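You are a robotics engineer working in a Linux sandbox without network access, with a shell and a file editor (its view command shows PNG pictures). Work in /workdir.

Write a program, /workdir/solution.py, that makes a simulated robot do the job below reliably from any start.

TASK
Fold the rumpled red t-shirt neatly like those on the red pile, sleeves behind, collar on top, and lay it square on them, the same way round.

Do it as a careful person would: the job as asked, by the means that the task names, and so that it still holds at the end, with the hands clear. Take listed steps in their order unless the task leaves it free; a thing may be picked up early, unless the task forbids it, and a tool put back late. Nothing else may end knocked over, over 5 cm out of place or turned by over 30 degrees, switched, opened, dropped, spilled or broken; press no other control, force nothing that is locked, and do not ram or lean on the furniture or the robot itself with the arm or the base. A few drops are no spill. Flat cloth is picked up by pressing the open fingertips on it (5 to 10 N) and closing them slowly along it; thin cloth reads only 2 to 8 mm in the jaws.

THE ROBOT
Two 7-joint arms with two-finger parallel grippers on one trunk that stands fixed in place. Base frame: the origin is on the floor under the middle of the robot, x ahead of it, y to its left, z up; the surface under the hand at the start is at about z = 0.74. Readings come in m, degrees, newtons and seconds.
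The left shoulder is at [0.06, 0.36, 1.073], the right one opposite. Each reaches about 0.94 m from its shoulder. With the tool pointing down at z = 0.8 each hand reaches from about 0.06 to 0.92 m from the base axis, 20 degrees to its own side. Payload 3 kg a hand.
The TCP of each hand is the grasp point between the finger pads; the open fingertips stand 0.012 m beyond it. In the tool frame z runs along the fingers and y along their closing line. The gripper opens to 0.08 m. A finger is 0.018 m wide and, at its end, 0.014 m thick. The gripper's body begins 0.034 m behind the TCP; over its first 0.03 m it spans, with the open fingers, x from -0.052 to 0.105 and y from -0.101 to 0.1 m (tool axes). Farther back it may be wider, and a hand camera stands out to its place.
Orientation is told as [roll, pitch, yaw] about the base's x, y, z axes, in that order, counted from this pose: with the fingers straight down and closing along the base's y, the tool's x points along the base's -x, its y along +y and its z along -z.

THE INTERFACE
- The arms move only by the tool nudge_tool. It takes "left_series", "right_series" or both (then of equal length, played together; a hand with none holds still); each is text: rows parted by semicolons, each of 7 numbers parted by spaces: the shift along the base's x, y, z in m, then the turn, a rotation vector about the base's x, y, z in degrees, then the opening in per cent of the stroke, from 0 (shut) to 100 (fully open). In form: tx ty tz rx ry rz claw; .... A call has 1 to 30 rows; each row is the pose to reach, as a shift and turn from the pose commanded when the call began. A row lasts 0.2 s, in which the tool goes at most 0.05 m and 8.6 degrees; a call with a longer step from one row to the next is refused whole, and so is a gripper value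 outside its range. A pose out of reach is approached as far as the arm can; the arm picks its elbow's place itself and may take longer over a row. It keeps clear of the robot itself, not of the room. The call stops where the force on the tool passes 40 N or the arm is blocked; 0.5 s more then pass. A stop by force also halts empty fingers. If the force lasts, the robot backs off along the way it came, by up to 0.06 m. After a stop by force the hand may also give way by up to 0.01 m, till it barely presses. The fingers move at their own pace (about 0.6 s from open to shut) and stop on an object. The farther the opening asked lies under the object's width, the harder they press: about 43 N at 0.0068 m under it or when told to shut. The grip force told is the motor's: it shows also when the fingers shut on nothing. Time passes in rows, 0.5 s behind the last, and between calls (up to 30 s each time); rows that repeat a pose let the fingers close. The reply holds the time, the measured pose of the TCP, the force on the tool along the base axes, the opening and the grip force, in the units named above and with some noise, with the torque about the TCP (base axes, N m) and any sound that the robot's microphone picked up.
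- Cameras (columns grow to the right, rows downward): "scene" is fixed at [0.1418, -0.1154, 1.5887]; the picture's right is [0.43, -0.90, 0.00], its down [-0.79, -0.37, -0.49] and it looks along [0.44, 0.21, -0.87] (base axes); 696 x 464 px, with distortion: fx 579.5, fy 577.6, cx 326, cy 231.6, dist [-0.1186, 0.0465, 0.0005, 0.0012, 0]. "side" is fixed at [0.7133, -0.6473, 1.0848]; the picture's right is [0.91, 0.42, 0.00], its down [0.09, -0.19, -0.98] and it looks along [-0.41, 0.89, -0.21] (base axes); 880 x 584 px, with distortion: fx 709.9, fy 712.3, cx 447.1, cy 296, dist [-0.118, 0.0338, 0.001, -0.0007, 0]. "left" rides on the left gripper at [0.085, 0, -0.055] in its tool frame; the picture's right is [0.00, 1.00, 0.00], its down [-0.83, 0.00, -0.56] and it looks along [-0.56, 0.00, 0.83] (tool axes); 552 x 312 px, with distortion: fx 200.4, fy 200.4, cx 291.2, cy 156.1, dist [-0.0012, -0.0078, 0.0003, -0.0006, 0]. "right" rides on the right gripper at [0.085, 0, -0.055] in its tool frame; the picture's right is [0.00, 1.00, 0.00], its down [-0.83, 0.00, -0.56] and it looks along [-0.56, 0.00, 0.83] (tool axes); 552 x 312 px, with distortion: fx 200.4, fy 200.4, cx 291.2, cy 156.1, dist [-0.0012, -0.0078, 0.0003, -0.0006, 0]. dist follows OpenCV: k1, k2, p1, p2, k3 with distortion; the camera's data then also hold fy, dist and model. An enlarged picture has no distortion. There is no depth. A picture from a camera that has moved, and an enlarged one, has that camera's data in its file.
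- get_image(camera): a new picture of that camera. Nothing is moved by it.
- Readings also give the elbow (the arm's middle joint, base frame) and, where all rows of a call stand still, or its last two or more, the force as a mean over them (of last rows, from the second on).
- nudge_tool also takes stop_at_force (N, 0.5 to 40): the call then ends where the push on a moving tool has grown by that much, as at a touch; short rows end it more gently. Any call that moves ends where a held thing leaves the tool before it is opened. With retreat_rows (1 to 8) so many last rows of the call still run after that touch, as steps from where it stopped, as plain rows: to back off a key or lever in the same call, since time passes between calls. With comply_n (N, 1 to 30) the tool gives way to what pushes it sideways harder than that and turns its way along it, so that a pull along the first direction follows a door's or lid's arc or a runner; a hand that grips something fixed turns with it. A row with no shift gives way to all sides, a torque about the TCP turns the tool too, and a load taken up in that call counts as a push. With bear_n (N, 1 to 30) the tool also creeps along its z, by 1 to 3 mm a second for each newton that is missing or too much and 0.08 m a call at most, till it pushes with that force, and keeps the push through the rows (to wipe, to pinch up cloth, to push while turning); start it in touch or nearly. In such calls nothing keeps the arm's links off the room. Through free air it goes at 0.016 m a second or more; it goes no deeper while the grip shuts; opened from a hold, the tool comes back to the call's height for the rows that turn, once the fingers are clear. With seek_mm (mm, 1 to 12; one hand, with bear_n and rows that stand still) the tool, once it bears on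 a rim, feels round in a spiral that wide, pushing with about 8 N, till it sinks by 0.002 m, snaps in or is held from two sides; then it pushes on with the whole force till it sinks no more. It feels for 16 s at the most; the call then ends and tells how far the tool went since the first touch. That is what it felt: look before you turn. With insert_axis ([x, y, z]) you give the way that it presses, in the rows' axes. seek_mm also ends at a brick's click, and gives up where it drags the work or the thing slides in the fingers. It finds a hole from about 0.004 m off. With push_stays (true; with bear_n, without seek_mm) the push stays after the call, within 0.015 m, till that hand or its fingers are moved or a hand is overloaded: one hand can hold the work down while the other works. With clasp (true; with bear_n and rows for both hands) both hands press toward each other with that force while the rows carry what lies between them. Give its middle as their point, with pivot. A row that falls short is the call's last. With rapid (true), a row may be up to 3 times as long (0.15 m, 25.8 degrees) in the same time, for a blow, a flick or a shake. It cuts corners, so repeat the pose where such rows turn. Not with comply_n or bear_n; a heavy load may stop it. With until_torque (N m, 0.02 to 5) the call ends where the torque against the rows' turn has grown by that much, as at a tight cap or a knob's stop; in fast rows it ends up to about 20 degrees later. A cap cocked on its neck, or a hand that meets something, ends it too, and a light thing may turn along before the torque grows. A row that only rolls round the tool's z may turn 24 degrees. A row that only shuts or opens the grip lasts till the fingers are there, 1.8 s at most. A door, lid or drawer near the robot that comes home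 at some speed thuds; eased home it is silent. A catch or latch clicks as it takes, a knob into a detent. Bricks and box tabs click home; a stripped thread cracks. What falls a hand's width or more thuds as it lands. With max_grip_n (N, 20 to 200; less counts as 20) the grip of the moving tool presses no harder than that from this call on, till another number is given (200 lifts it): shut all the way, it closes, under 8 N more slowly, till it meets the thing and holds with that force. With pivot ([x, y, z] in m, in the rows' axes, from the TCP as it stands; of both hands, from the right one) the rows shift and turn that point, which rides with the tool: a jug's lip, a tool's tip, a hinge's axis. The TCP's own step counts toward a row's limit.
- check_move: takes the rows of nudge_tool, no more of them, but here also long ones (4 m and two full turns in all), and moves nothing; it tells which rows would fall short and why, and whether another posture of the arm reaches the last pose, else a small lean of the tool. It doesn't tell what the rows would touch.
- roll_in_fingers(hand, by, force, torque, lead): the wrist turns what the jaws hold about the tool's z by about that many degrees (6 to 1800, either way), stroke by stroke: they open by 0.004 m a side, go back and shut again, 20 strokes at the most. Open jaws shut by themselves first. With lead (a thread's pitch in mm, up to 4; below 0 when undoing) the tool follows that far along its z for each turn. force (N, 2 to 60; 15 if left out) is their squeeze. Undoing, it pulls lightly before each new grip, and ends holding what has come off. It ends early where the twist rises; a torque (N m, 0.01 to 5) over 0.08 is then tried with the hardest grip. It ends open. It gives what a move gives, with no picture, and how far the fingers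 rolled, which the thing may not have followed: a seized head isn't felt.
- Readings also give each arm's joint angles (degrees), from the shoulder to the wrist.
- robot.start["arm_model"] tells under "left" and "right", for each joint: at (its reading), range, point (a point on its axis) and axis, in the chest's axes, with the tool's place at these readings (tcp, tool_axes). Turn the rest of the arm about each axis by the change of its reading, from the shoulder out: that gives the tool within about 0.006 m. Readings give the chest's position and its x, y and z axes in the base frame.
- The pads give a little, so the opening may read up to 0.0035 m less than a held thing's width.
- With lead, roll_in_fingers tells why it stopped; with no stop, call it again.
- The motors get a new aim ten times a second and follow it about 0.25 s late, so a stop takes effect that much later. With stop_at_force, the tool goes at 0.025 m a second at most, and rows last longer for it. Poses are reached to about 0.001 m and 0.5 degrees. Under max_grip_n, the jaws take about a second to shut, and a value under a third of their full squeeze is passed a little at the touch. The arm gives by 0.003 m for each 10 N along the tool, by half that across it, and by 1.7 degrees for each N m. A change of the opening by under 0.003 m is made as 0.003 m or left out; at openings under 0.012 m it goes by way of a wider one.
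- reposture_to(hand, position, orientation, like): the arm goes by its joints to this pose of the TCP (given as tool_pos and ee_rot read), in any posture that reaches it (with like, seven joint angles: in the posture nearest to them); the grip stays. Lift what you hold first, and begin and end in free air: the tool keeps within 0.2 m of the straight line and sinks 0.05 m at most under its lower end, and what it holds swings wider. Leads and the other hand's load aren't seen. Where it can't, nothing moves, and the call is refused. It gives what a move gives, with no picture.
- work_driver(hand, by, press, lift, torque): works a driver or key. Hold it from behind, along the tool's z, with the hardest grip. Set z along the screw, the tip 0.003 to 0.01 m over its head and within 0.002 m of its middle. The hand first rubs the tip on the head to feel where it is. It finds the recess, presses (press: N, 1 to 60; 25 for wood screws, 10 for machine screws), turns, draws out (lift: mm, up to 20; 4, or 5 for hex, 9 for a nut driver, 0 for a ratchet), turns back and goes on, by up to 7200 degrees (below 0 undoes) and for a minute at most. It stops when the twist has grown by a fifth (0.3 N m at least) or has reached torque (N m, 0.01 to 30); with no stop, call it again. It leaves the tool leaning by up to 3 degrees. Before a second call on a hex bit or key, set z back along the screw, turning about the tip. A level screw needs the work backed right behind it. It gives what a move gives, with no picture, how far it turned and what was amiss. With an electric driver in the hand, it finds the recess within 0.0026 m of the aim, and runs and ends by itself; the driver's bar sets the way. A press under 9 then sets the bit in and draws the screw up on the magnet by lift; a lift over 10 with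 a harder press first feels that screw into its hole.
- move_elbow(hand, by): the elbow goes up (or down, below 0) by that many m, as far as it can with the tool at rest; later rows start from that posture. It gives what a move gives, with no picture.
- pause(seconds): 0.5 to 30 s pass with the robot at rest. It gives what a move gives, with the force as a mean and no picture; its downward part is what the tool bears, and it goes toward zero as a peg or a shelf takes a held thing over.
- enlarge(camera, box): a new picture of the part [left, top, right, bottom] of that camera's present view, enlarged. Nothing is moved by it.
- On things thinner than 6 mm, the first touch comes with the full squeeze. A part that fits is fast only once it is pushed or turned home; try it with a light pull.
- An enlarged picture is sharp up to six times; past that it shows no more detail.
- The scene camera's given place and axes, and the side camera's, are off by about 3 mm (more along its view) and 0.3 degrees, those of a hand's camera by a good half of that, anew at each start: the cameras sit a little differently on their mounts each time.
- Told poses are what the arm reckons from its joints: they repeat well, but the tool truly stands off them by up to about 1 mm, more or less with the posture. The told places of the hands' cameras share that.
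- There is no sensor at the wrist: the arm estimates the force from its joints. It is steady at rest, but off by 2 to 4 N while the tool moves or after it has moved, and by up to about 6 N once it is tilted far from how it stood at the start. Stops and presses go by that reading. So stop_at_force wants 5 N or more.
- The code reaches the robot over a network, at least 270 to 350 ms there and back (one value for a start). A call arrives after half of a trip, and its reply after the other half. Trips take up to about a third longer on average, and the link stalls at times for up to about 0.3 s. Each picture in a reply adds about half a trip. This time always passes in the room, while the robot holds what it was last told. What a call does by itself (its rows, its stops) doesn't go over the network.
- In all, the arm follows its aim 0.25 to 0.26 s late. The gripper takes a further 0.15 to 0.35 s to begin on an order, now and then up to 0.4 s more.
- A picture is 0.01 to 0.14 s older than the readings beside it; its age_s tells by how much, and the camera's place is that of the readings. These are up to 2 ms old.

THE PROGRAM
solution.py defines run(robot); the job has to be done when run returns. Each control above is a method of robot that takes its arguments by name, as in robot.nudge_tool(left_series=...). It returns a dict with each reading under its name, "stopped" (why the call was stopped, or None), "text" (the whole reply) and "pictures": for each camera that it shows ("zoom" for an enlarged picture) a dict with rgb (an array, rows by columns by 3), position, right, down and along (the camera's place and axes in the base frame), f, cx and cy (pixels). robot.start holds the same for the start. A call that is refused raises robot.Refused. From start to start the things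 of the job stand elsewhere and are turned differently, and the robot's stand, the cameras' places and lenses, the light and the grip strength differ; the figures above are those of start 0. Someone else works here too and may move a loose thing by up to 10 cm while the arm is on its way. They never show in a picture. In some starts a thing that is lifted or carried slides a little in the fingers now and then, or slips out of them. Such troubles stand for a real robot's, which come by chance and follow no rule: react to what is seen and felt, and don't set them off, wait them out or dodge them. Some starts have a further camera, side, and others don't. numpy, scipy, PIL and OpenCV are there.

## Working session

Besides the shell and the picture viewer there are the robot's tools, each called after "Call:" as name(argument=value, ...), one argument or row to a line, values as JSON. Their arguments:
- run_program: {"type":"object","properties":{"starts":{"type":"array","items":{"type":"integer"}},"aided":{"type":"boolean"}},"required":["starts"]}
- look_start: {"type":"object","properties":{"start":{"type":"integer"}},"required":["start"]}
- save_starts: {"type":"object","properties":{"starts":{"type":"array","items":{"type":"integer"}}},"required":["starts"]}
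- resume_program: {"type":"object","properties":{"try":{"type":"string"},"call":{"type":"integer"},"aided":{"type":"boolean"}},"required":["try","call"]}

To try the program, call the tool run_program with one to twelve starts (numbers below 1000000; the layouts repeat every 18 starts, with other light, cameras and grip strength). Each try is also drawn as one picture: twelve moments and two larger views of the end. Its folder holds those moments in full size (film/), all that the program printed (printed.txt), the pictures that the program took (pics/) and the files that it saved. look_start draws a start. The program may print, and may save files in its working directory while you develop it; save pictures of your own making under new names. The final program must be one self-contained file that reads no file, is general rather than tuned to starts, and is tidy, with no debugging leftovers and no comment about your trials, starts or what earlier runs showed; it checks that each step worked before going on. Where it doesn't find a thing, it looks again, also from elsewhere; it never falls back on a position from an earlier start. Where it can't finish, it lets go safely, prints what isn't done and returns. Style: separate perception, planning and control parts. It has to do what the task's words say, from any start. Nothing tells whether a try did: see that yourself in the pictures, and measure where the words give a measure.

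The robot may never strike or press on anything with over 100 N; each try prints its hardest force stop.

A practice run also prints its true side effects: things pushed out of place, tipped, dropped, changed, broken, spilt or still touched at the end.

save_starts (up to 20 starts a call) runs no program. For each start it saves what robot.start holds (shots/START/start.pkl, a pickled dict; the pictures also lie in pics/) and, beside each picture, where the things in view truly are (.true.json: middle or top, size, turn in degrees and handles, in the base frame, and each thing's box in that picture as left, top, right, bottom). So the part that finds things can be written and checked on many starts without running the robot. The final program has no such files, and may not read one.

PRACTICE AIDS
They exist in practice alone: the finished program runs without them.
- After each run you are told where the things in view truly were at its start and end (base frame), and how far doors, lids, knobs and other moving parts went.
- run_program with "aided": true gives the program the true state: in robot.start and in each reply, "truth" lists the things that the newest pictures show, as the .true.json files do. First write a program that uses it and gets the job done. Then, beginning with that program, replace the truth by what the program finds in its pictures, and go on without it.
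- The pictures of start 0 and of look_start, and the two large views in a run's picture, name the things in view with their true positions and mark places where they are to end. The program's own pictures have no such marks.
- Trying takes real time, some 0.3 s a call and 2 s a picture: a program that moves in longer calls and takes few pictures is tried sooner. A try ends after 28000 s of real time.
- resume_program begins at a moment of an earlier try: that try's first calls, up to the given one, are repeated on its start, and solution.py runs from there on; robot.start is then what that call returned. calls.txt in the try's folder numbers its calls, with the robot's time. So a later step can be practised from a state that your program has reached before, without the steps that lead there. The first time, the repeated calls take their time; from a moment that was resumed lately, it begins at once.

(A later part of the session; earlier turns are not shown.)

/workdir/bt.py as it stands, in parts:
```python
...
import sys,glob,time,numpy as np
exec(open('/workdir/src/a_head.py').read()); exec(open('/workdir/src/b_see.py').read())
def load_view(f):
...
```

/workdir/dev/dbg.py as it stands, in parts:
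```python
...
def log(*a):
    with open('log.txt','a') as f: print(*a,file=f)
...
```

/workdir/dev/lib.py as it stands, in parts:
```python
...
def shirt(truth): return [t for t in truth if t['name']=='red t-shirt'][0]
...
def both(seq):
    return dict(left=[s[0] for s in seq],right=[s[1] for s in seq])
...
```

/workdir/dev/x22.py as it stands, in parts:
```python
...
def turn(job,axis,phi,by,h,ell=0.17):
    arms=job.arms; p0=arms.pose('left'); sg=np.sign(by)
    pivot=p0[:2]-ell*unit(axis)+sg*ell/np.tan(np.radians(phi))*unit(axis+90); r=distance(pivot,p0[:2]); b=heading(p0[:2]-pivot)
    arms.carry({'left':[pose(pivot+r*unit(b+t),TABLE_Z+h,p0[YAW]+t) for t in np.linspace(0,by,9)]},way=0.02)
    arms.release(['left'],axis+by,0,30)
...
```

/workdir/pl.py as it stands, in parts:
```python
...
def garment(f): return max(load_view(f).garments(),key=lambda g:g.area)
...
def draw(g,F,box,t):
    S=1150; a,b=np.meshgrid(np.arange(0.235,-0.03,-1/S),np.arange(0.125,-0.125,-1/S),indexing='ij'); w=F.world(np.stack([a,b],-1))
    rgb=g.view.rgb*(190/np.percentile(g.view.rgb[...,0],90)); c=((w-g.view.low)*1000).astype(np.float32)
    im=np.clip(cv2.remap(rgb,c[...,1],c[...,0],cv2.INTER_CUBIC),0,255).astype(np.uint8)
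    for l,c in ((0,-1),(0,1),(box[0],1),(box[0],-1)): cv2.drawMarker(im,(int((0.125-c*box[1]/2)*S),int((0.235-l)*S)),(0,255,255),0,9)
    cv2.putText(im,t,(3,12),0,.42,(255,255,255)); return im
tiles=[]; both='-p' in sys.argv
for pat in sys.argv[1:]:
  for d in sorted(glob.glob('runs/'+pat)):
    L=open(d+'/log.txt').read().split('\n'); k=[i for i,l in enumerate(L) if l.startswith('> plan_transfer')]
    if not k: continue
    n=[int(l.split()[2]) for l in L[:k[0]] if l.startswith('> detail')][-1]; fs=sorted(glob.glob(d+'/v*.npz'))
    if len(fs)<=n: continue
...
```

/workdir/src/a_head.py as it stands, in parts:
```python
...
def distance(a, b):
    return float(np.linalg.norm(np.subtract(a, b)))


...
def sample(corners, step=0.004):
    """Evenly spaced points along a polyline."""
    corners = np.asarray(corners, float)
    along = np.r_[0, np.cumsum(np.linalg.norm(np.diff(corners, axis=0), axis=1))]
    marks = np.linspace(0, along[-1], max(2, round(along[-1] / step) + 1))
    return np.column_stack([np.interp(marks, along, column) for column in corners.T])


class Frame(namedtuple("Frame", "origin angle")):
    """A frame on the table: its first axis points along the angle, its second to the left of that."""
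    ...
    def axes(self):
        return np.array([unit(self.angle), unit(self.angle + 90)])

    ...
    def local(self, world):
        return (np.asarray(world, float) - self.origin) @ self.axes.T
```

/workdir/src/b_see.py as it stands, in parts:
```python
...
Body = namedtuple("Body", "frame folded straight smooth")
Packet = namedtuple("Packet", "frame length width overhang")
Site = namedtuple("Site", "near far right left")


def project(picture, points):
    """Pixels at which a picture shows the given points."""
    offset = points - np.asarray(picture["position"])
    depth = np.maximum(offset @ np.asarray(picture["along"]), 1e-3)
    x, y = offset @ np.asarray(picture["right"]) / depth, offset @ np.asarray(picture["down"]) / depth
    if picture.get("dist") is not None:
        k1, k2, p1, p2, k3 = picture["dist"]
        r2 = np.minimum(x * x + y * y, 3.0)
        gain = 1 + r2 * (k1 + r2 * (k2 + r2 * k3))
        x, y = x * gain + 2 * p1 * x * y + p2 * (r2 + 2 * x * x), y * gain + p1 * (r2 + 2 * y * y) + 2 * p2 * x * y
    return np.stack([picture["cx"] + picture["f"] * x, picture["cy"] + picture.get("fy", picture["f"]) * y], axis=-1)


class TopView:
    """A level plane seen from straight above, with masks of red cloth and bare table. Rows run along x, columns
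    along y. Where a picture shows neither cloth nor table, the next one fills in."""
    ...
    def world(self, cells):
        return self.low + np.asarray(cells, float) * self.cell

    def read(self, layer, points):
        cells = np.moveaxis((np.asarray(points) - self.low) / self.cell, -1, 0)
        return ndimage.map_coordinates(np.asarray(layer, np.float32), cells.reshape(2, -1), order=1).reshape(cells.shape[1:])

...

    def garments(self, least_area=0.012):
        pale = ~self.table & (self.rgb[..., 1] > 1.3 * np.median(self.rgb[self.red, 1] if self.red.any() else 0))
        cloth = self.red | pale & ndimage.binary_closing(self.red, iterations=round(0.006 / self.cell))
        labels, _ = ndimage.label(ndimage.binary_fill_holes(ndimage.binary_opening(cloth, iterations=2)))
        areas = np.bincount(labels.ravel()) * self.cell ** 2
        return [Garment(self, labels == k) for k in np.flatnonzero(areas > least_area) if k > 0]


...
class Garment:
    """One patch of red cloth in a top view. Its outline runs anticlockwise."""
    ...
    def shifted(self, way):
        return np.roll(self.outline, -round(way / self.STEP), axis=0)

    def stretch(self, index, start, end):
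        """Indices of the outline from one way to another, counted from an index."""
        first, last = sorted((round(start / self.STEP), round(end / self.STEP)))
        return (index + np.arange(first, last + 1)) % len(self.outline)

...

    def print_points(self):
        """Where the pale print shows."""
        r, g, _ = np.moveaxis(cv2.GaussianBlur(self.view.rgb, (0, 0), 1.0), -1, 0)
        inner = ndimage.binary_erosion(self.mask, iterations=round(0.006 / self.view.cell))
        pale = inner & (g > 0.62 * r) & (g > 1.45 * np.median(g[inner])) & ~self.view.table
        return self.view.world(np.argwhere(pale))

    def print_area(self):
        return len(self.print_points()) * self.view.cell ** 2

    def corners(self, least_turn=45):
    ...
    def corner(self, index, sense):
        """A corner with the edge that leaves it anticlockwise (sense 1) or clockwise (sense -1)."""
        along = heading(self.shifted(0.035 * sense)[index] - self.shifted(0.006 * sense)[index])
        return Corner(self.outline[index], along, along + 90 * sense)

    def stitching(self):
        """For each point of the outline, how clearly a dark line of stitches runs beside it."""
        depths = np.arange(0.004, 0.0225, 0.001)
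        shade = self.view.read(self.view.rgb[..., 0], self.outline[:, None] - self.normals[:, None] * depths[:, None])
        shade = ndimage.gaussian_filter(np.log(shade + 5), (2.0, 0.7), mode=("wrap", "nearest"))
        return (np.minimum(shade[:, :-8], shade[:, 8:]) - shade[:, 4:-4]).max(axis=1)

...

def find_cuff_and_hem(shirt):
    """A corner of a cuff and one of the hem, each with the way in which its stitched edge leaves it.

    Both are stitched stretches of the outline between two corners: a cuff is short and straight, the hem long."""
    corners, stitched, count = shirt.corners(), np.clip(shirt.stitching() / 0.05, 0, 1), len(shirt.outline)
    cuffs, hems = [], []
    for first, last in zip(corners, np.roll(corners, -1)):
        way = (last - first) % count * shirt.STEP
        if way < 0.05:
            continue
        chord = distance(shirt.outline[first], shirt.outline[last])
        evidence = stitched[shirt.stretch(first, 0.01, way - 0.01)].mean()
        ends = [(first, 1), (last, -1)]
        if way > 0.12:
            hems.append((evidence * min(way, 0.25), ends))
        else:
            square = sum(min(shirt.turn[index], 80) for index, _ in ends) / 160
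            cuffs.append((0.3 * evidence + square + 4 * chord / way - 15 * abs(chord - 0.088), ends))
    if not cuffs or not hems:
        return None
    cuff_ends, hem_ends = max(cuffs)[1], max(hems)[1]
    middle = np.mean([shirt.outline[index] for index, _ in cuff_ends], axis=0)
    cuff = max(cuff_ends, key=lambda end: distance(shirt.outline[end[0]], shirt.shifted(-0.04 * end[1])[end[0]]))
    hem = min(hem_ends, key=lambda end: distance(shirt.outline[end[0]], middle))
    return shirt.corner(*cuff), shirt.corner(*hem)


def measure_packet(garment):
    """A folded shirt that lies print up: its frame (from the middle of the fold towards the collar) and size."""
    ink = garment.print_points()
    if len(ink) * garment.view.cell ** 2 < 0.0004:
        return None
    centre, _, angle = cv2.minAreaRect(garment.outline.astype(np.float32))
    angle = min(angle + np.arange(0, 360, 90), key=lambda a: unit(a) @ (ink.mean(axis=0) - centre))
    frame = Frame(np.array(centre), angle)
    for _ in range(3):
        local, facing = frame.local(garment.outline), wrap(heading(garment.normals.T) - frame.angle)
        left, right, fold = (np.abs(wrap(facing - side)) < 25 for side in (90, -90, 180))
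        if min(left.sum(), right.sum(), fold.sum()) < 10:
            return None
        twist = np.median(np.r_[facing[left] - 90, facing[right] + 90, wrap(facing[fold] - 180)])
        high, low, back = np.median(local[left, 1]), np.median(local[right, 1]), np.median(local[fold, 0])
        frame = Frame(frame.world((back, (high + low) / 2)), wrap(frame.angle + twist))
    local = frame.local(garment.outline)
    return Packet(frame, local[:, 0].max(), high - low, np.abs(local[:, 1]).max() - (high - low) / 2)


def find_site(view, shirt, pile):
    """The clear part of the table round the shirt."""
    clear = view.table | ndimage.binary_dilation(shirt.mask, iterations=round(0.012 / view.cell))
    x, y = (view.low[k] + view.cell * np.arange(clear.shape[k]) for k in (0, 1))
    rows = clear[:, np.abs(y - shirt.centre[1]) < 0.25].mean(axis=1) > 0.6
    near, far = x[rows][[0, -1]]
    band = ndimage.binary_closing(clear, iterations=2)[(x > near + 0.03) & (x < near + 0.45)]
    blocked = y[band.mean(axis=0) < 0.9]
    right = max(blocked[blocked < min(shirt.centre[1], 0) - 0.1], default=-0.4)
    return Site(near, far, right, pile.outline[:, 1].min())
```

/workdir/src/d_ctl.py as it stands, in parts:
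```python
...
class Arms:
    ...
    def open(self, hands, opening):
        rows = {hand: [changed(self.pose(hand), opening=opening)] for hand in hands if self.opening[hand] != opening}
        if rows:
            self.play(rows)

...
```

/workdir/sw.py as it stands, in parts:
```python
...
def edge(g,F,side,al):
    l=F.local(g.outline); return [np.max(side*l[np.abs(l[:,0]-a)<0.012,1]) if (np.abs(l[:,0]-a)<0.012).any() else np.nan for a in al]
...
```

View /workdir/view/a.png

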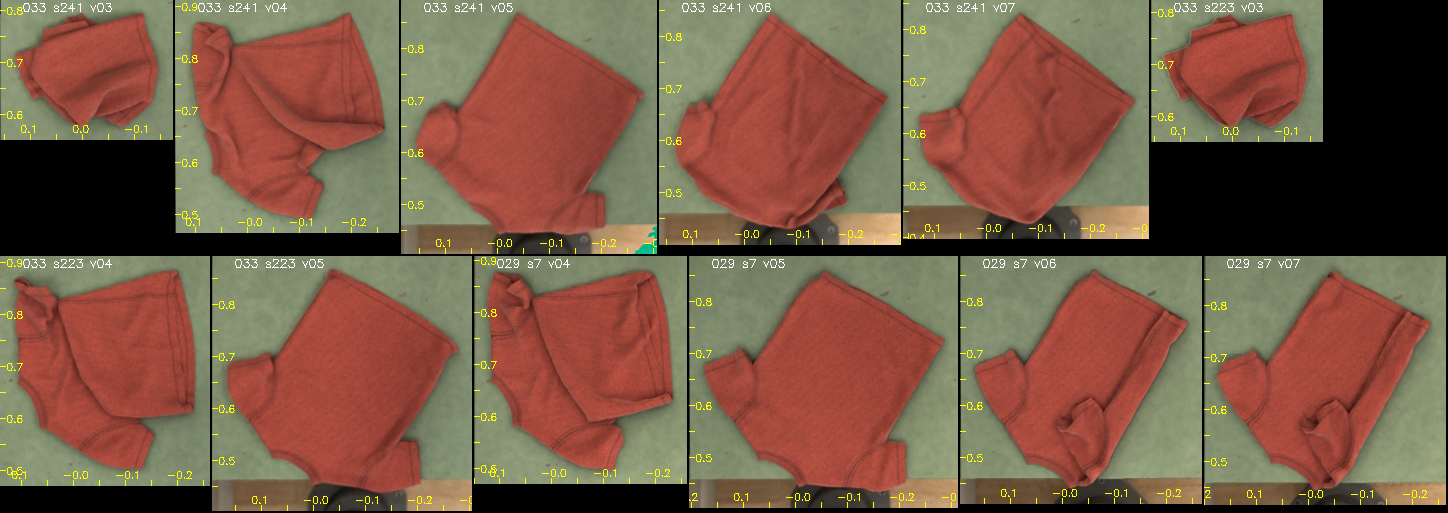

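```bash
cd /workdir && cp -r src src_033 && python3 - <<'E'
import re
p='src/b_see.py'; s=open(p).read()
s=s.replace('''Packet = namedtuple("Packet", "frame length width overhang")
Site = namedtuple("Site", "near far right left")
''','''Site = namedtuple("Site", "near far right left")


class Packet(namedtuple("Packet", "frame length width")):
    """A folded shirt. Its frame points from the middle of the fold to the collar."""

    def corners(self, margin=0):
        """The left and right corners of the fold, then the right and left ones of the collar end."""
        low, high, out = -margin, self.length + margin, self.width / 2 + margin
        return self.frame.world([(low, out), (low, -out), (high, -out), (high, out)])

    def laid_on(self, pile):
        return self._replace(frame=Frame(pile.frame.world(((pile.length - self.length) / 2, 0)), pile.frame.angle))

    def misfit(self, pile):
        """How far its edges lie from where they belong on a pile, at worst."""
        return np.abs((self.corners() - self.laid_on(pile).corners()) @ pile.frame.axes.T).max()
''')
s=s.replace('''    def garments(self, least_area=0.012):
        pale = ~self.table & (self.rgb[..., 1] > 1.3 * np.median(self.rgb[self.red, 1] if self.red.any() else 0))
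        cloth = self.red | pale & ndimage.binary_closing(self.red, iterations=round(0.006 / self.cell))
        labels, _ = ndimage.label(ndimage.binary_fill_holes(ndimage.binary_opening(cloth, iterations=2)))
        areas = np.bincount(labels.ravel()) * self.cell ** 2
        return [Garment(self, labels == k) for k in np.flatnonzero(areas > least_area) if k > 0]
''','''    def covered(self, polygon):
        cells = np.round((polygon - self.low) / self.cell).astype(np.int32)
        return cv2.fillPoly(np.zeros(self.red.shape, np.uint8), [cells[:, ::-1].copy()], 1) > 0

    def garments(self, without=None):
        """The large patches of red cloth, largest first, leaving out a packet if one is given."""
        pale = ~self.table & (self.rgb[..., 1] > 1.3 * np.median(self.rgb[self.red, 1] if self.red.any() else 0))
        cloth = self.red | pale & ndimage.binary_closing(self.red, iterations=round(0.006 / self.cell))
        if without:
            cloth &= ~self.covered(without.corners(0.01))
        labels, _ = ndimage.label(ndimage.binary_fill_holes(ndimage.binary_opening(cloth, iterations=2)))
        areas = np.bincount(labels.ravel()) * self.cell ** 2
        return [Garment(self, labels == k) for k in np.argsort(-areas) if k > 0 and areas[k] > 0.012]
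''')
s=s.replace('''    def print_points(self):
        """Where the pale print shows."""
        r, g, _ = np.moveaxis(cv2.GaussianBlur(self.view.rgb, (0, 0), 1.0), -1, 0)
        inner = ndimage.binary_erosion(self.mask, iterations=round(0.006 / self.view.cell))
        pale = inner & (g > 0.62 * r) & (g > 1.45 * np.median(g[inner])) & ~self.view.table
        return self.view.world(np.argwhere(pale))

    def print_area(self):
        return len(self.print_points()) * self.view.cell ** 2
''','''    def print_mask(self):
        """Where the pale print shows."""
        r, g, _ = np.moveaxis(cv2.GaussianBlur(self.view.rgb, (0, 0), 1.0), -1, 0)
        inner = ndimage.binary_erosion(self.mask, iterations=round(0.006 / self.view.cell))
        return inner & (g > 0.62 * r) & (g > 1.45 * np.median(g[inner])) & ~self.view.table

    def print_points(self):
        return self.view.world(np.argwhere(self.print_mask()))

    def print_area(self):
        return self.print_mask().sum() * self.view.cell ** 2
''')
a=s.index('def find_cuff_and_hem'); b=s.index('def measure_packet')
s=s[:a]+'''def find_cuff_and_hem(shirt):
    """A corner of a cuff and one of the hem, each with the way in which its stitched edge leaves it, or None.

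    Both are stitched stretches of the outline between two corners: a cuff is short and straight, the hem long. Where
    they are hidden, the likeliest other corners stand in, so that hanging brings them out."""
    corners, stitched, count = shirt.corners(), np.clip(shirt.stitching() / 0.05, 0, 1), len(shirt.outline)
    if len(corners) < 3:
        corners = shirt.corners(15)
    cuffs, hems = [], []
    for first, last in zip(corners, np.roll(corners, -1)):
        way = (last - first) % count * shirt.STEP
        if way < 0.05:
            continue
        chord = distance(shirt.outline[first], shirt.outline[last])
        evidence = stitched[shirt.stretch(first, 0.01, way - 0.01)].mean()
        square = sum(min(shirt.turn[index], 80) for index in (first, last)) / 160
        ends = [(first, 1), (last, -1)]
        hems.append((way > 0.12, evidence * min(way, 0.25), ends))
        cuffs.append((way <= 0.12, 0.3 * evidence + square + 4 * chord / way - 15 * abs(chord - 0.088), ends))
    for *_, cuff_ends in sorted(cuffs, reverse=True):
        middle = np.mean([shirt.outline[index] for index, _ in cuff_ends], axis=0)
        cuff = max(cuff_ends, key=lambda end: distance(shirt.outline[end[0]], shirt.shifted(-0.04 * end[1])[end[0]]))
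        for *_, hem_ends in sorted(hems, reverse=True):
            hem = min(hem_ends, key=lambda end: distance(shirt.outline[end[0]], middle))
            if distance(shirt.outline[cuff[0]], shirt.outline[hem[0]]) > 0.15:
                return shirt.corner(*cuff), shirt.corner(*hem)
    return None


'''+s[b:]
s=s.replace('''    """A folded shirt that lies print up: its frame (from the middle of the fold towards the collar) and size."""''','''    """A folded shirt that lies print up, or None."""''')
s=s.replace('''    local = frame.local(garment.outline)
    return Packet(frame, local[:, 0].max(), high - low, np.abs(local[:, 1]).max() - (high - low) / 2)
''','''    return Packet(frame, frame.local(garment.outline)[:, 0].max(), high - low)


def find_on_pile(heap, pile, garment, packet):
    """A packet, measured before as a garment on the table, where it now lies on the pile or across its edge.

    Its round print tells its place. What it hides of the table, and the shade along its edges, tell its turn."""
    view, ink = heap.view, packet.frame.local(garment.print_points())
    hub = (ink.min(axis=0) + ink.max(axis=0)) / 2
    pale = ndimage.gaussian_filter(heap.print_mask().astype(np.float32), 1.5)
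    stamp = np.zeros((241, 241), np.float32)
    stamp[tuple((np.round((ink - hub) @ pile.frame.axes / view.cell).astype(int) + 120).T)] = 1
    match = cv2.filter2D(pale, -1, stamp, borderType=cv2.BORDER_CONSTANT)
    centre = view.world(np.unravel_index(match.argmax(), match.shape))
    cover = (heap.mask & ~view.covered(pile.corners(0.003))) * 1.0 - view.table
    slope = ndimage.gaussian_gradient_magnitude(np.log(view.rgb[..., 0] + 5), 1.5)
    shade = ndimage.maximum_filter(np.minimum(slope / 0.02, 1) * (pale < 0.01), 5)
    body = packet.frame.local(view_points(garment))
    rim = packet.frame.local(garment.outline)
    rim = rim[rim[:, 0] < 0.7 * packet.length]

    def score(frame):
        return sum(weight * view.read(layer, frame.world(points)).mean()
                   for weight, layer, points in ((W[0], pale, ink), (W[1], cover, body), (W[2], shade, rim)))

    frames = [Frame(Frame(centre, angle).world(-hub), angle) for angle in pile.frame.angle + np.arange(-60, 61)]
    return packet._replace(frame=max(frames, key=score))


W = [1, 5, 0.5]
def view_points(g): return g.view.world(np.argwhere(g.mask[::4, ::4]) * 4)
''')
open(p,'w').write(s)
E
cat > fp.py <<'E'
import sys,glob,re,json
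src=open('/workdir/pl.py').read(); exec(src[:src.index('tiles=[]')])
tiles=[]
for pat in sys.argv[1:]:
  for d in sorted(glob.glob('runs/'+pat)):
    L=open(d+'/log.txt').read().split('\n'); k=[i for i,l in enumerate(L) if l.startswith('> plan_transfer')]
    if not k: continue
    n=[int(l.split()[2]) for l in L[:k[0]] if l.startswith('> detail')][-1]; fs=sorted(glob.glob(d+'/v*.npz'))
    if len(fs)<=n: continue
    pk,pile=garment(fs[n-2]),garment(fs[n-1]); A,B=measure_packet(pk),measure_packet(pile)
    for f in fs[n:]:
        end=garment(f); o=[]
        if 'W' in globals():
            W0=W
            for W in ([1,0,0],[0,1,0],[0,0,1]): o.append(find_on_pile(end,B,pk,A).frame.angle-B.frame.angle)
            W=W0
        C=find_on_pile(end,B,pk,A); t='%s %.0fdeg %.0fmm'%(d[5:].replace('_start',' '),C.frame.angle-B.frame.angle,C.misfit(B)*1e3); print(t,np.round(o),(B.frame.local(C.corners())-B.frame.local(C.laid_on(B).corners()))[:2].ravel().round(3))
        im=draw(end,B.frame,(B.length,B.width),t); c=B.frame.local(C.corners())
        cv2.polylines(im,[np.column_stack([(0.125-c[:,1])*1150,(0.235-c[:,0])*1150]).astype(np.int32)],True,(255,255,0),1,cv2.LINE_AA); tiles.append(im)
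C=6; tiles+=[tiles[0]*0]*(-len(tiles)%C if len(tiles)>C else 0)
cv2.imwrite('view/a.png',np.vstack([np.hstack(tiles[i:i+C]) for i in range(0,len(tiles),C)])[...,::-1])
E
time python3 fp.py '029_*' '032_*' '033_*'
```

```text
029 0 -5deg 15mm [-2. -6. -1.] [ 0.003  0.001 -0.012  0.002]
029 11 -3deg 22mm [-1. -3. -4.] [-0.011 -0.002 -0.021 -0.001]
029 13 5deg 18mm [4. 5. 3.] [-0.012  0.001  0.004  0.002]
029 16 -7deg 27mm [-4. -7. -5.] [-0.004  0.004 -0.025  0.005]
029 17 -9deg 30mm [-8. -9. -9.] [ 0.006 -0.001 -0.022  0.001]
029 2 3deg 6mm [3. 5. 3.] [-0.004 -0.003  0.005 -0.003]
029 3 -8deg 22mm [ -5. -10.  -5.] [ 0.004  0.005 -0.02   0.007]
029 4 -4deg 15mm [-3. -6. -6.] [-0.001  0.001 -0.014  0.002]
029 5 -12deg 35mm [ -8. -14. -12.] [ 0.01   0.004 -0.023  0.007]
029 9 5deg 15mm [ 7.  5. -3.] [-0.007 -0.001  0.009 -0.001]
032 199 7deg 21mm [6. 7. 7.] [-0.01  -0.003  0.013 -0.001]
032 203 8deg 22mm [-35.   9.  11.] [-0.004 -0.008  0.022 -0.006]
032 204 -1deg 6mm [ 1. -1.  2.] [-0.001 -0.003 -0.005 -0.003]
032 212 2deg 9mm [3. 2. 2.] [-0.007  0.003 -0.001  0.003]
033 218 0deg 7mm [ 1. -1.  1.] [ 0.007 -0.004  0.007 -0.004]
033 219 7deg 21mm [7. 7. 4.] [-0.003 -0.003  0.02  -0.001]
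033 222 5deg 18mm [3. 5. 2.] [ 0.003 -0.     0.018  0.001]
033 223 17deg 53mm [14. 17. 13.] [-0.008 -0.007  0.045  0.001]
033 224 9deg 32mm [10.  9.  2.] [-0.011  0.002  0.015  0.004]
033 225 10deg 36mm [-33.  10.  14.] [-0.002 -0.     0.03   0.003]
033 226 10deg 31mm [ 6. 10.  7.] [-0.013 -0.004  0.018 -0.001]
033 228 -4deg 14mm [-8. -4. -2.] [ 0.007 -0.001 -0.005 -0.001]
033 229 4deg 9mm [1. 3. 5.] [-0.006 -0.009  0.007 -0.009]
033 232 3deg 9mm [ 8. -3. -7.] [-0.004 -0.     0.005  0.   ]
real	0m26.380s
user	0m25.260s
sys	0m0.439s
```

View /workdir/view/a.png

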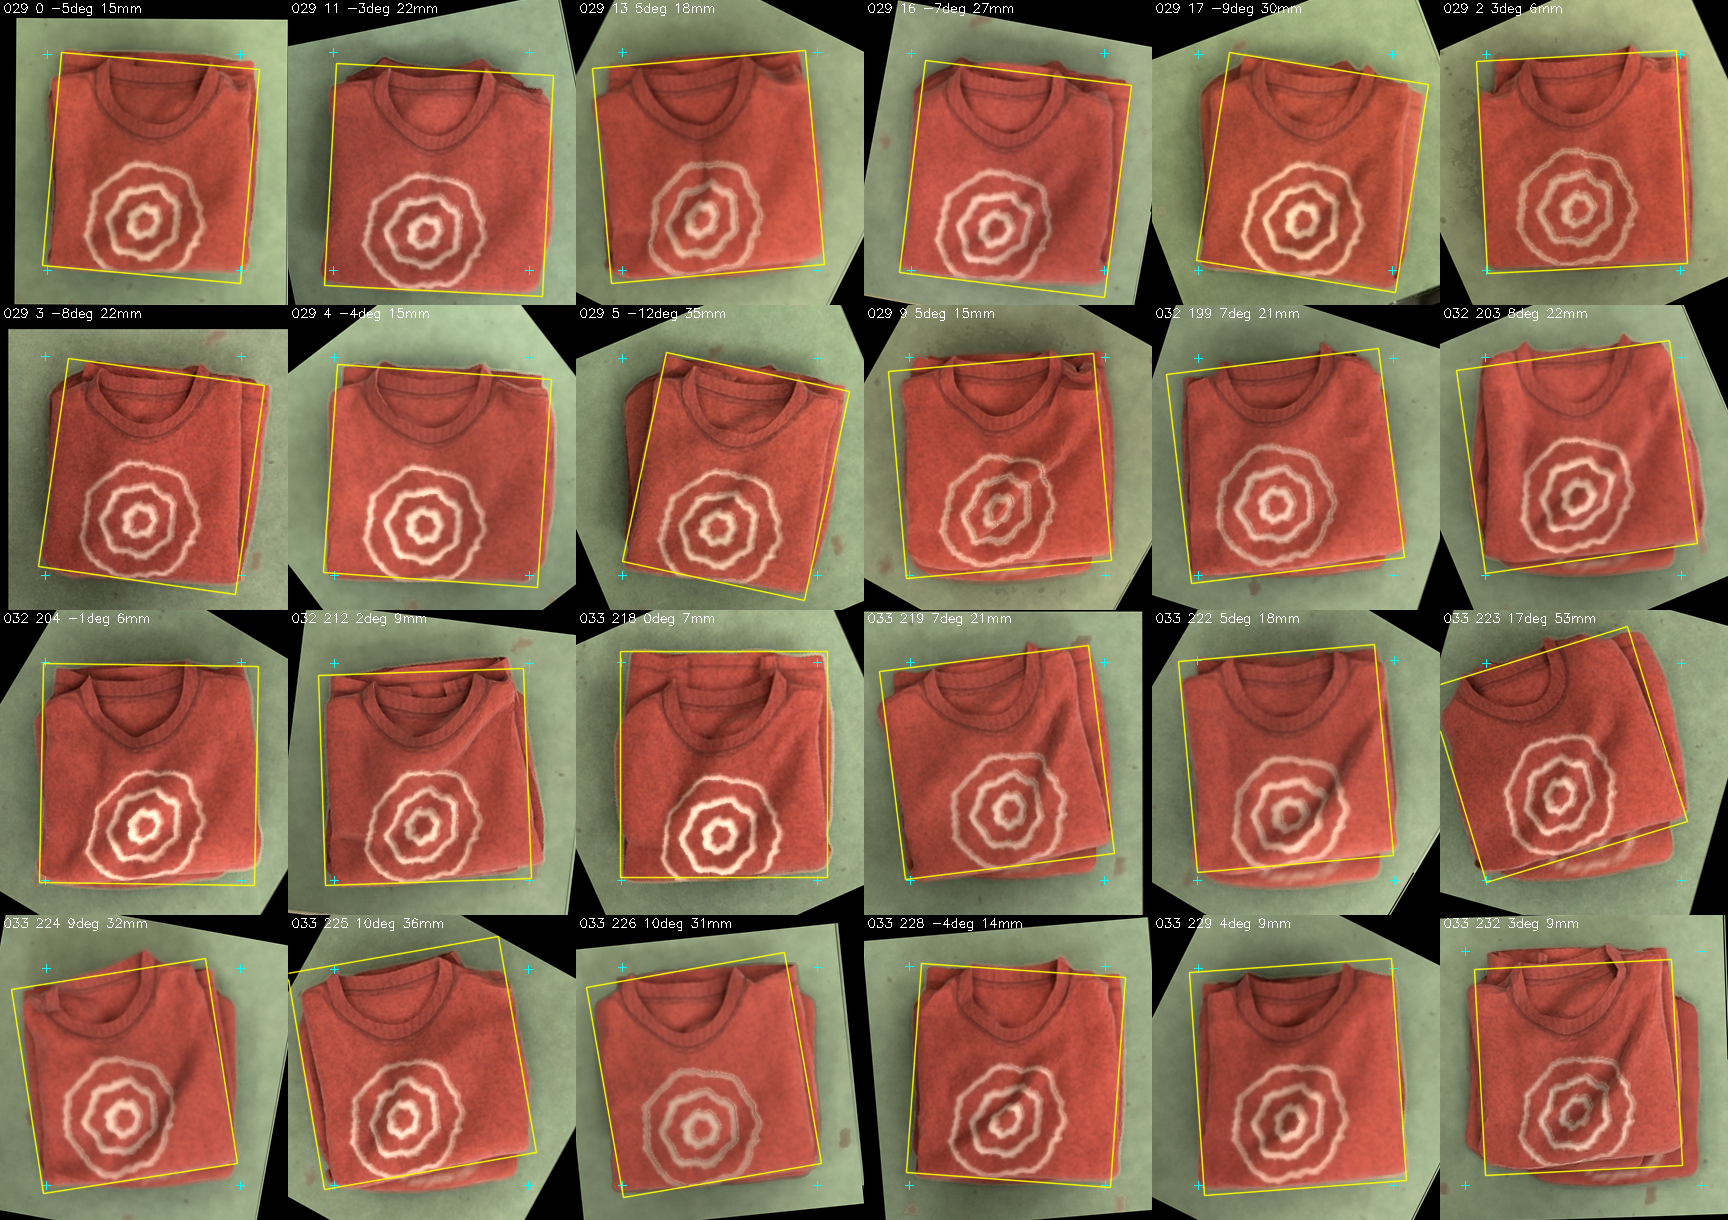

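```bash
cd /workdir && python3 - <<'E'
p='src/b_see.py'; s=open(p).read()
a=s.index('def find_on_pile'); b=s.index('def find_site')
s=s[:a]+'''def find_on_pile(heap, pile, garment, packet):
    """A packet, measured before as a garment on the table, where it now lies on the pile or across its edge.

    Its round print tells its place and what it hides of the table its turn. The shade along its fold refines both."""
    view, ink = heap.view, packet.frame.local(garment.print_points())
    hub = (ink.min(axis=0) + ink.max(axis=0)) / 2
    pale = ndimage.gaussian_filter(heap.print_mask().astype(np.float32), 1.5)
    stamp = np.zeros((301, 301), np.float32)
    stamp[tuple((np.round((ink - hub) @ pile.frame.axes / view.cell).astype(int) + 150).T)] = 1
    match = cv2.filter2D(pale, -1, stamp, borderType=cv2.BORDER_CONSTANT)
    centre = view.world(np.unravel_index(match.argmax(), match.shape))

    def placed(angle, shift=0):
        return Frame(Frame(centre, angle).world((shift, 0) - hub), angle)

    cover = (heap.mask & ~view.covered(pile.corners(0.003))).astype(np.float32) - view.table
    body = packet.frame.local(garment.view.world(4 * np.argwhere(garment.mask[::4, ::4])))
    rough = max(map(placed, pile.frame.angle + np.arange(-60, 61)),
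                key=lambda frame: view.read(pale, frame.world(ink)).mean() + 5 * view.read(cover, frame.world(body)).mean())
    slope = ndimage.gaussian_gradient_magnitude(np.log(view.rgb[..., 0] + 5), 1.5)
    shade = ndimage.gaussian_filter(np.minimum(slope / W[0], 1) * (pale < 0.01), 1.5)
    fold = sample([(0, 0.01 - packet.width / 2), (0, packet.width / 2 - 0.01)])
    options = [(view.read(shade, frame.world(fold)).mean() - W[1] * turn ** 2 - W[2] * shift ** 2, frame)
               for turn in range(-10, 11) for shift in np.arange(-0.01, 0.0101, 0.001)
               for frame in [placed(rough.angle + turn, shift)]]
    return packet._replace(frame=max(options, key=lambda option: option[0])[1])


W = [0.02, 0.002, 2000]
'''+s[b:]
open(p,'w').write(s)
s=open('fp.py').read().replace("if 'W' in globals():","if 0:"); open('fp.py','w').write(s)
E
python3 fp.py '029_*' '032_*' '033_*' | cut -c1-70 | paste - -
```

```text
029 0 -1deg 5mm [] [ 0.    -0.002 -0.003 -0.002]	029 11 -2deg 19mm [] [-0.012 -0.002 -0.019 -0.002]
029 13 3deg 13mm [] [-0.011  0.003 -0.001  0.004]	029 16 -4deg 17mm [] [-0.004  0.002 -0.016  0.002]
029 17 -7deg 25mm [] [ 0.003 -0.003 -0.019 -0.001]	029 2 3deg 6mm [] [-0.003 -0.003  0.006 -0.003]
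029 3 -4deg 14mm [] [-0.001  0.002 -0.013  0.002]	029 4 -1deg 10mm [] [-0.007 -0.001 -0.01  -0.001]
029 5 -8deg 25mm [] [ 0.005  0.001 -0.018  0.003]	029 9 3deg 11mm [] [-0.011  0.    -0.002  0.001]
032 199 2deg 10mm [] [-0.004  0.003  0.003  0.003]	032 203 9deg 25mm [] [-0.004 -0.009  0.025 -0.007]
032 204 2deg 7mm [] [-0.007 -0.006 -0.    -0.005]	032 212 5deg 17mm [] [-0.011  0.     0.005  0.001]
033 218 3deg 11mm [] [ 0.001 -0.006  0.011 -0.006]	033 219 3deg 11mm [] [-0.004  0.001  0.005  0.001]
033 222 4deg 14mm [] [0.001 0.001 0.013 0.001]	033 223 17deg 53mm [] [-0.009 -0.007  0.045  0.001]
033 224 2deg 16mm [] [-0.006  0.009 -0.     0.009]	033 225 12deg 41mm [] [-0.005 -0.003  0.034  0.001]
033 226 6deg 21mm [] [-0.008  0.001  0.01   0.002]	033 228 0deg 4mm [] [-0.001 -0.004 -0.001 -0.004]
033 229 4deg 10mm [] [-0.003 -0.009  0.01  -0.008]	033 232 3deg 9mm [] [-0.003 -0.     0.006  0.   ]
```

View /workdir/view/a.png

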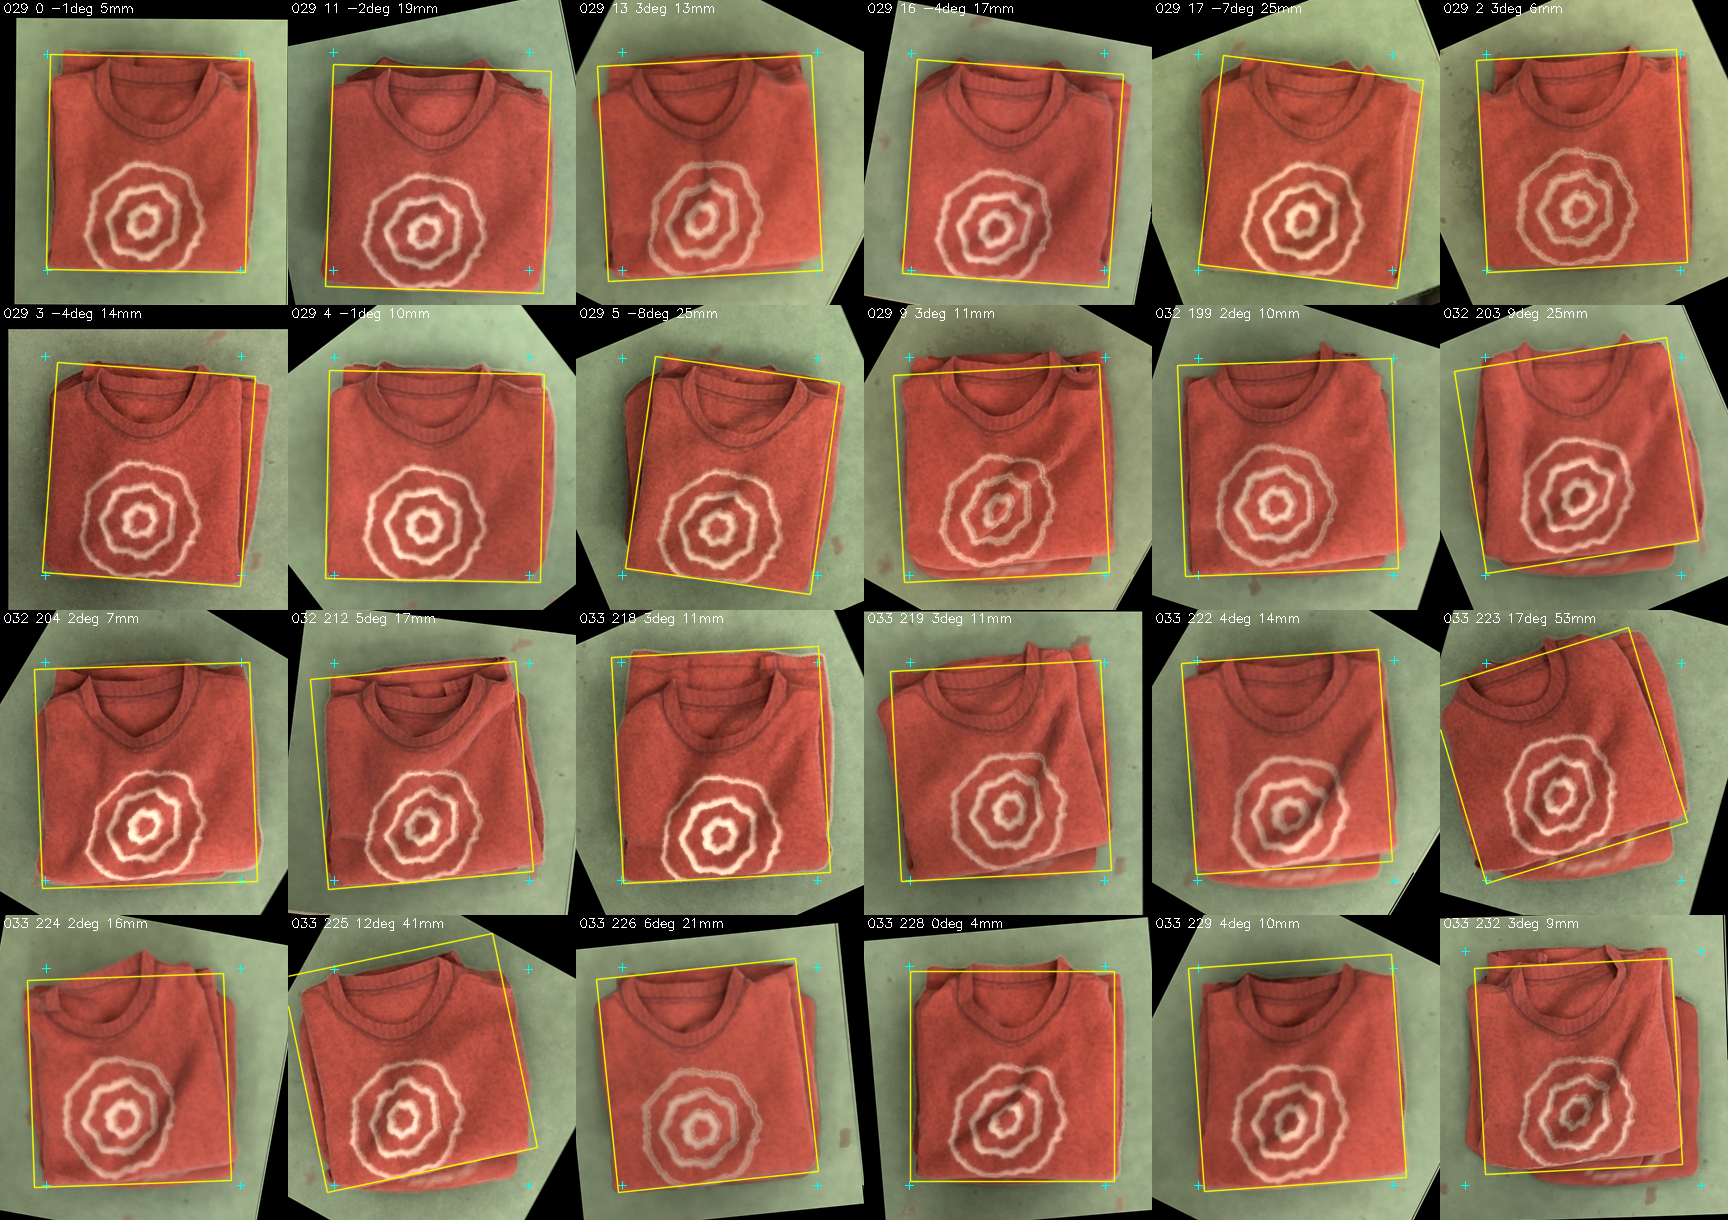

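```bash
cd /workdir && python3 - <<'E'
p='src/b_see.py'; s=open(p).read()
s=s.replace('''    shade = ndimage.gaussian_filter(np.minimum(slope / W[0], 1) * (pale < 0.01), 1.5)
    fold = sample([(0, 0.01 - packet.width / 2), (0, packet.width / 2 - 0.01)])
''','''    strongest = np.where(ndimage.binary_erosion(heap.mask, iterations=5), 1, 0.6) * (pale < 0.01)
    shade = ndimage.gaussian_filter(np.minimum(slope / 0.015, strongest), 1.5)
    fold = np.vstack([sample([(0, side * 0.03), (0, side * (packet.width / 2 - 0.01))]) for side in (1, -1)])
''').replace("W[1] * turn ** 2 - W[2] * shift ** 2","0.002 * turn ** 2 - 2000 * shift ** 2").replace("W = [0.02, 0.002, 2000]\n","")
open(p,'w').write(s)
E
python3 fp.py '029_*' '032_*' '033_*' | cut -c1-70 | paste - -; python3 -c "
import cv2; i=cv2.imread('view/a.png'); import numpy as np; h=i.shape[0]//4; cv2.imwrite('view/a.png',np.vstack([i[k*h+h//2:(k+1)*h] for k in range(4)]))"
```

```text
029 0 -2deg 8mm [] [ 0.001 -0.001 -0.005 -0.001]	029 11 -2deg 19mm [] [-0.012 -0.002 -0.019 -0.002]
029 13 7deg 24mm [] [-0.012 -0.     0.011  0.001]	029 16 -5deg 19mm [] [-0.002  0.002 -0.018  0.003]
029 17 -7deg 25mm [] [ 0.003 -0.003 -0.019 -0.001]	029 2 3deg 7mm [] [-0.002 -0.003  0.007 -0.003]
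029 3 -11deg 29mm [] [ 0.007  0.007 -0.026  0.01 ]	029 4 -4deg 14mm [] [-0.     0.001 -0.013  0.001]
029 5 -9deg 27mm [] [ 0.006  0.002 -0.019  0.004]	029 9 3deg 11mm [] [-0.002  0.001  0.007  0.001]
032 199 8deg 24mm [] [-0.008 -0.003  0.018 -0.002]	032 203 7deg 23mm [] [ 0.    -0.006  0.023 -0.005]
032 204 -4deg 14mm [] [ 0.006 -0.001 -0.008 -0.   ]	032 212 3deg 12mm [] [-0.009  0.002  0.001  0.002]
033 218 3deg 11mm [] [ 0.001 -0.006  0.011 -0.006]	033 219 5deg 17mm [] [ 0.001 -0.     0.017  0.   ]
033 222 4deg 14mm [] [0.    0.001 0.012 0.001]	033 223 14deg 46mm [] [-0.003 -0.002  0.042  0.003]
033 224 8deg 30mm [] [-0.009  0.003  0.014  0.005]	033 225 9deg 33mm [] [-0.004  0.     0.025  0.003]
033 226 9deg 29mm [] [-0.01  -0.002  0.017 -0.   ]	033 228 -6deg 19mm [] [ 0.011  0.001 -0.007  0.002]
033 229 4deg 10mm [] [-0.003 -0.009  0.01  -0.008]	033 232 7deg 19mm [] [-0.007 -0.004  0.014 -0.003]
```

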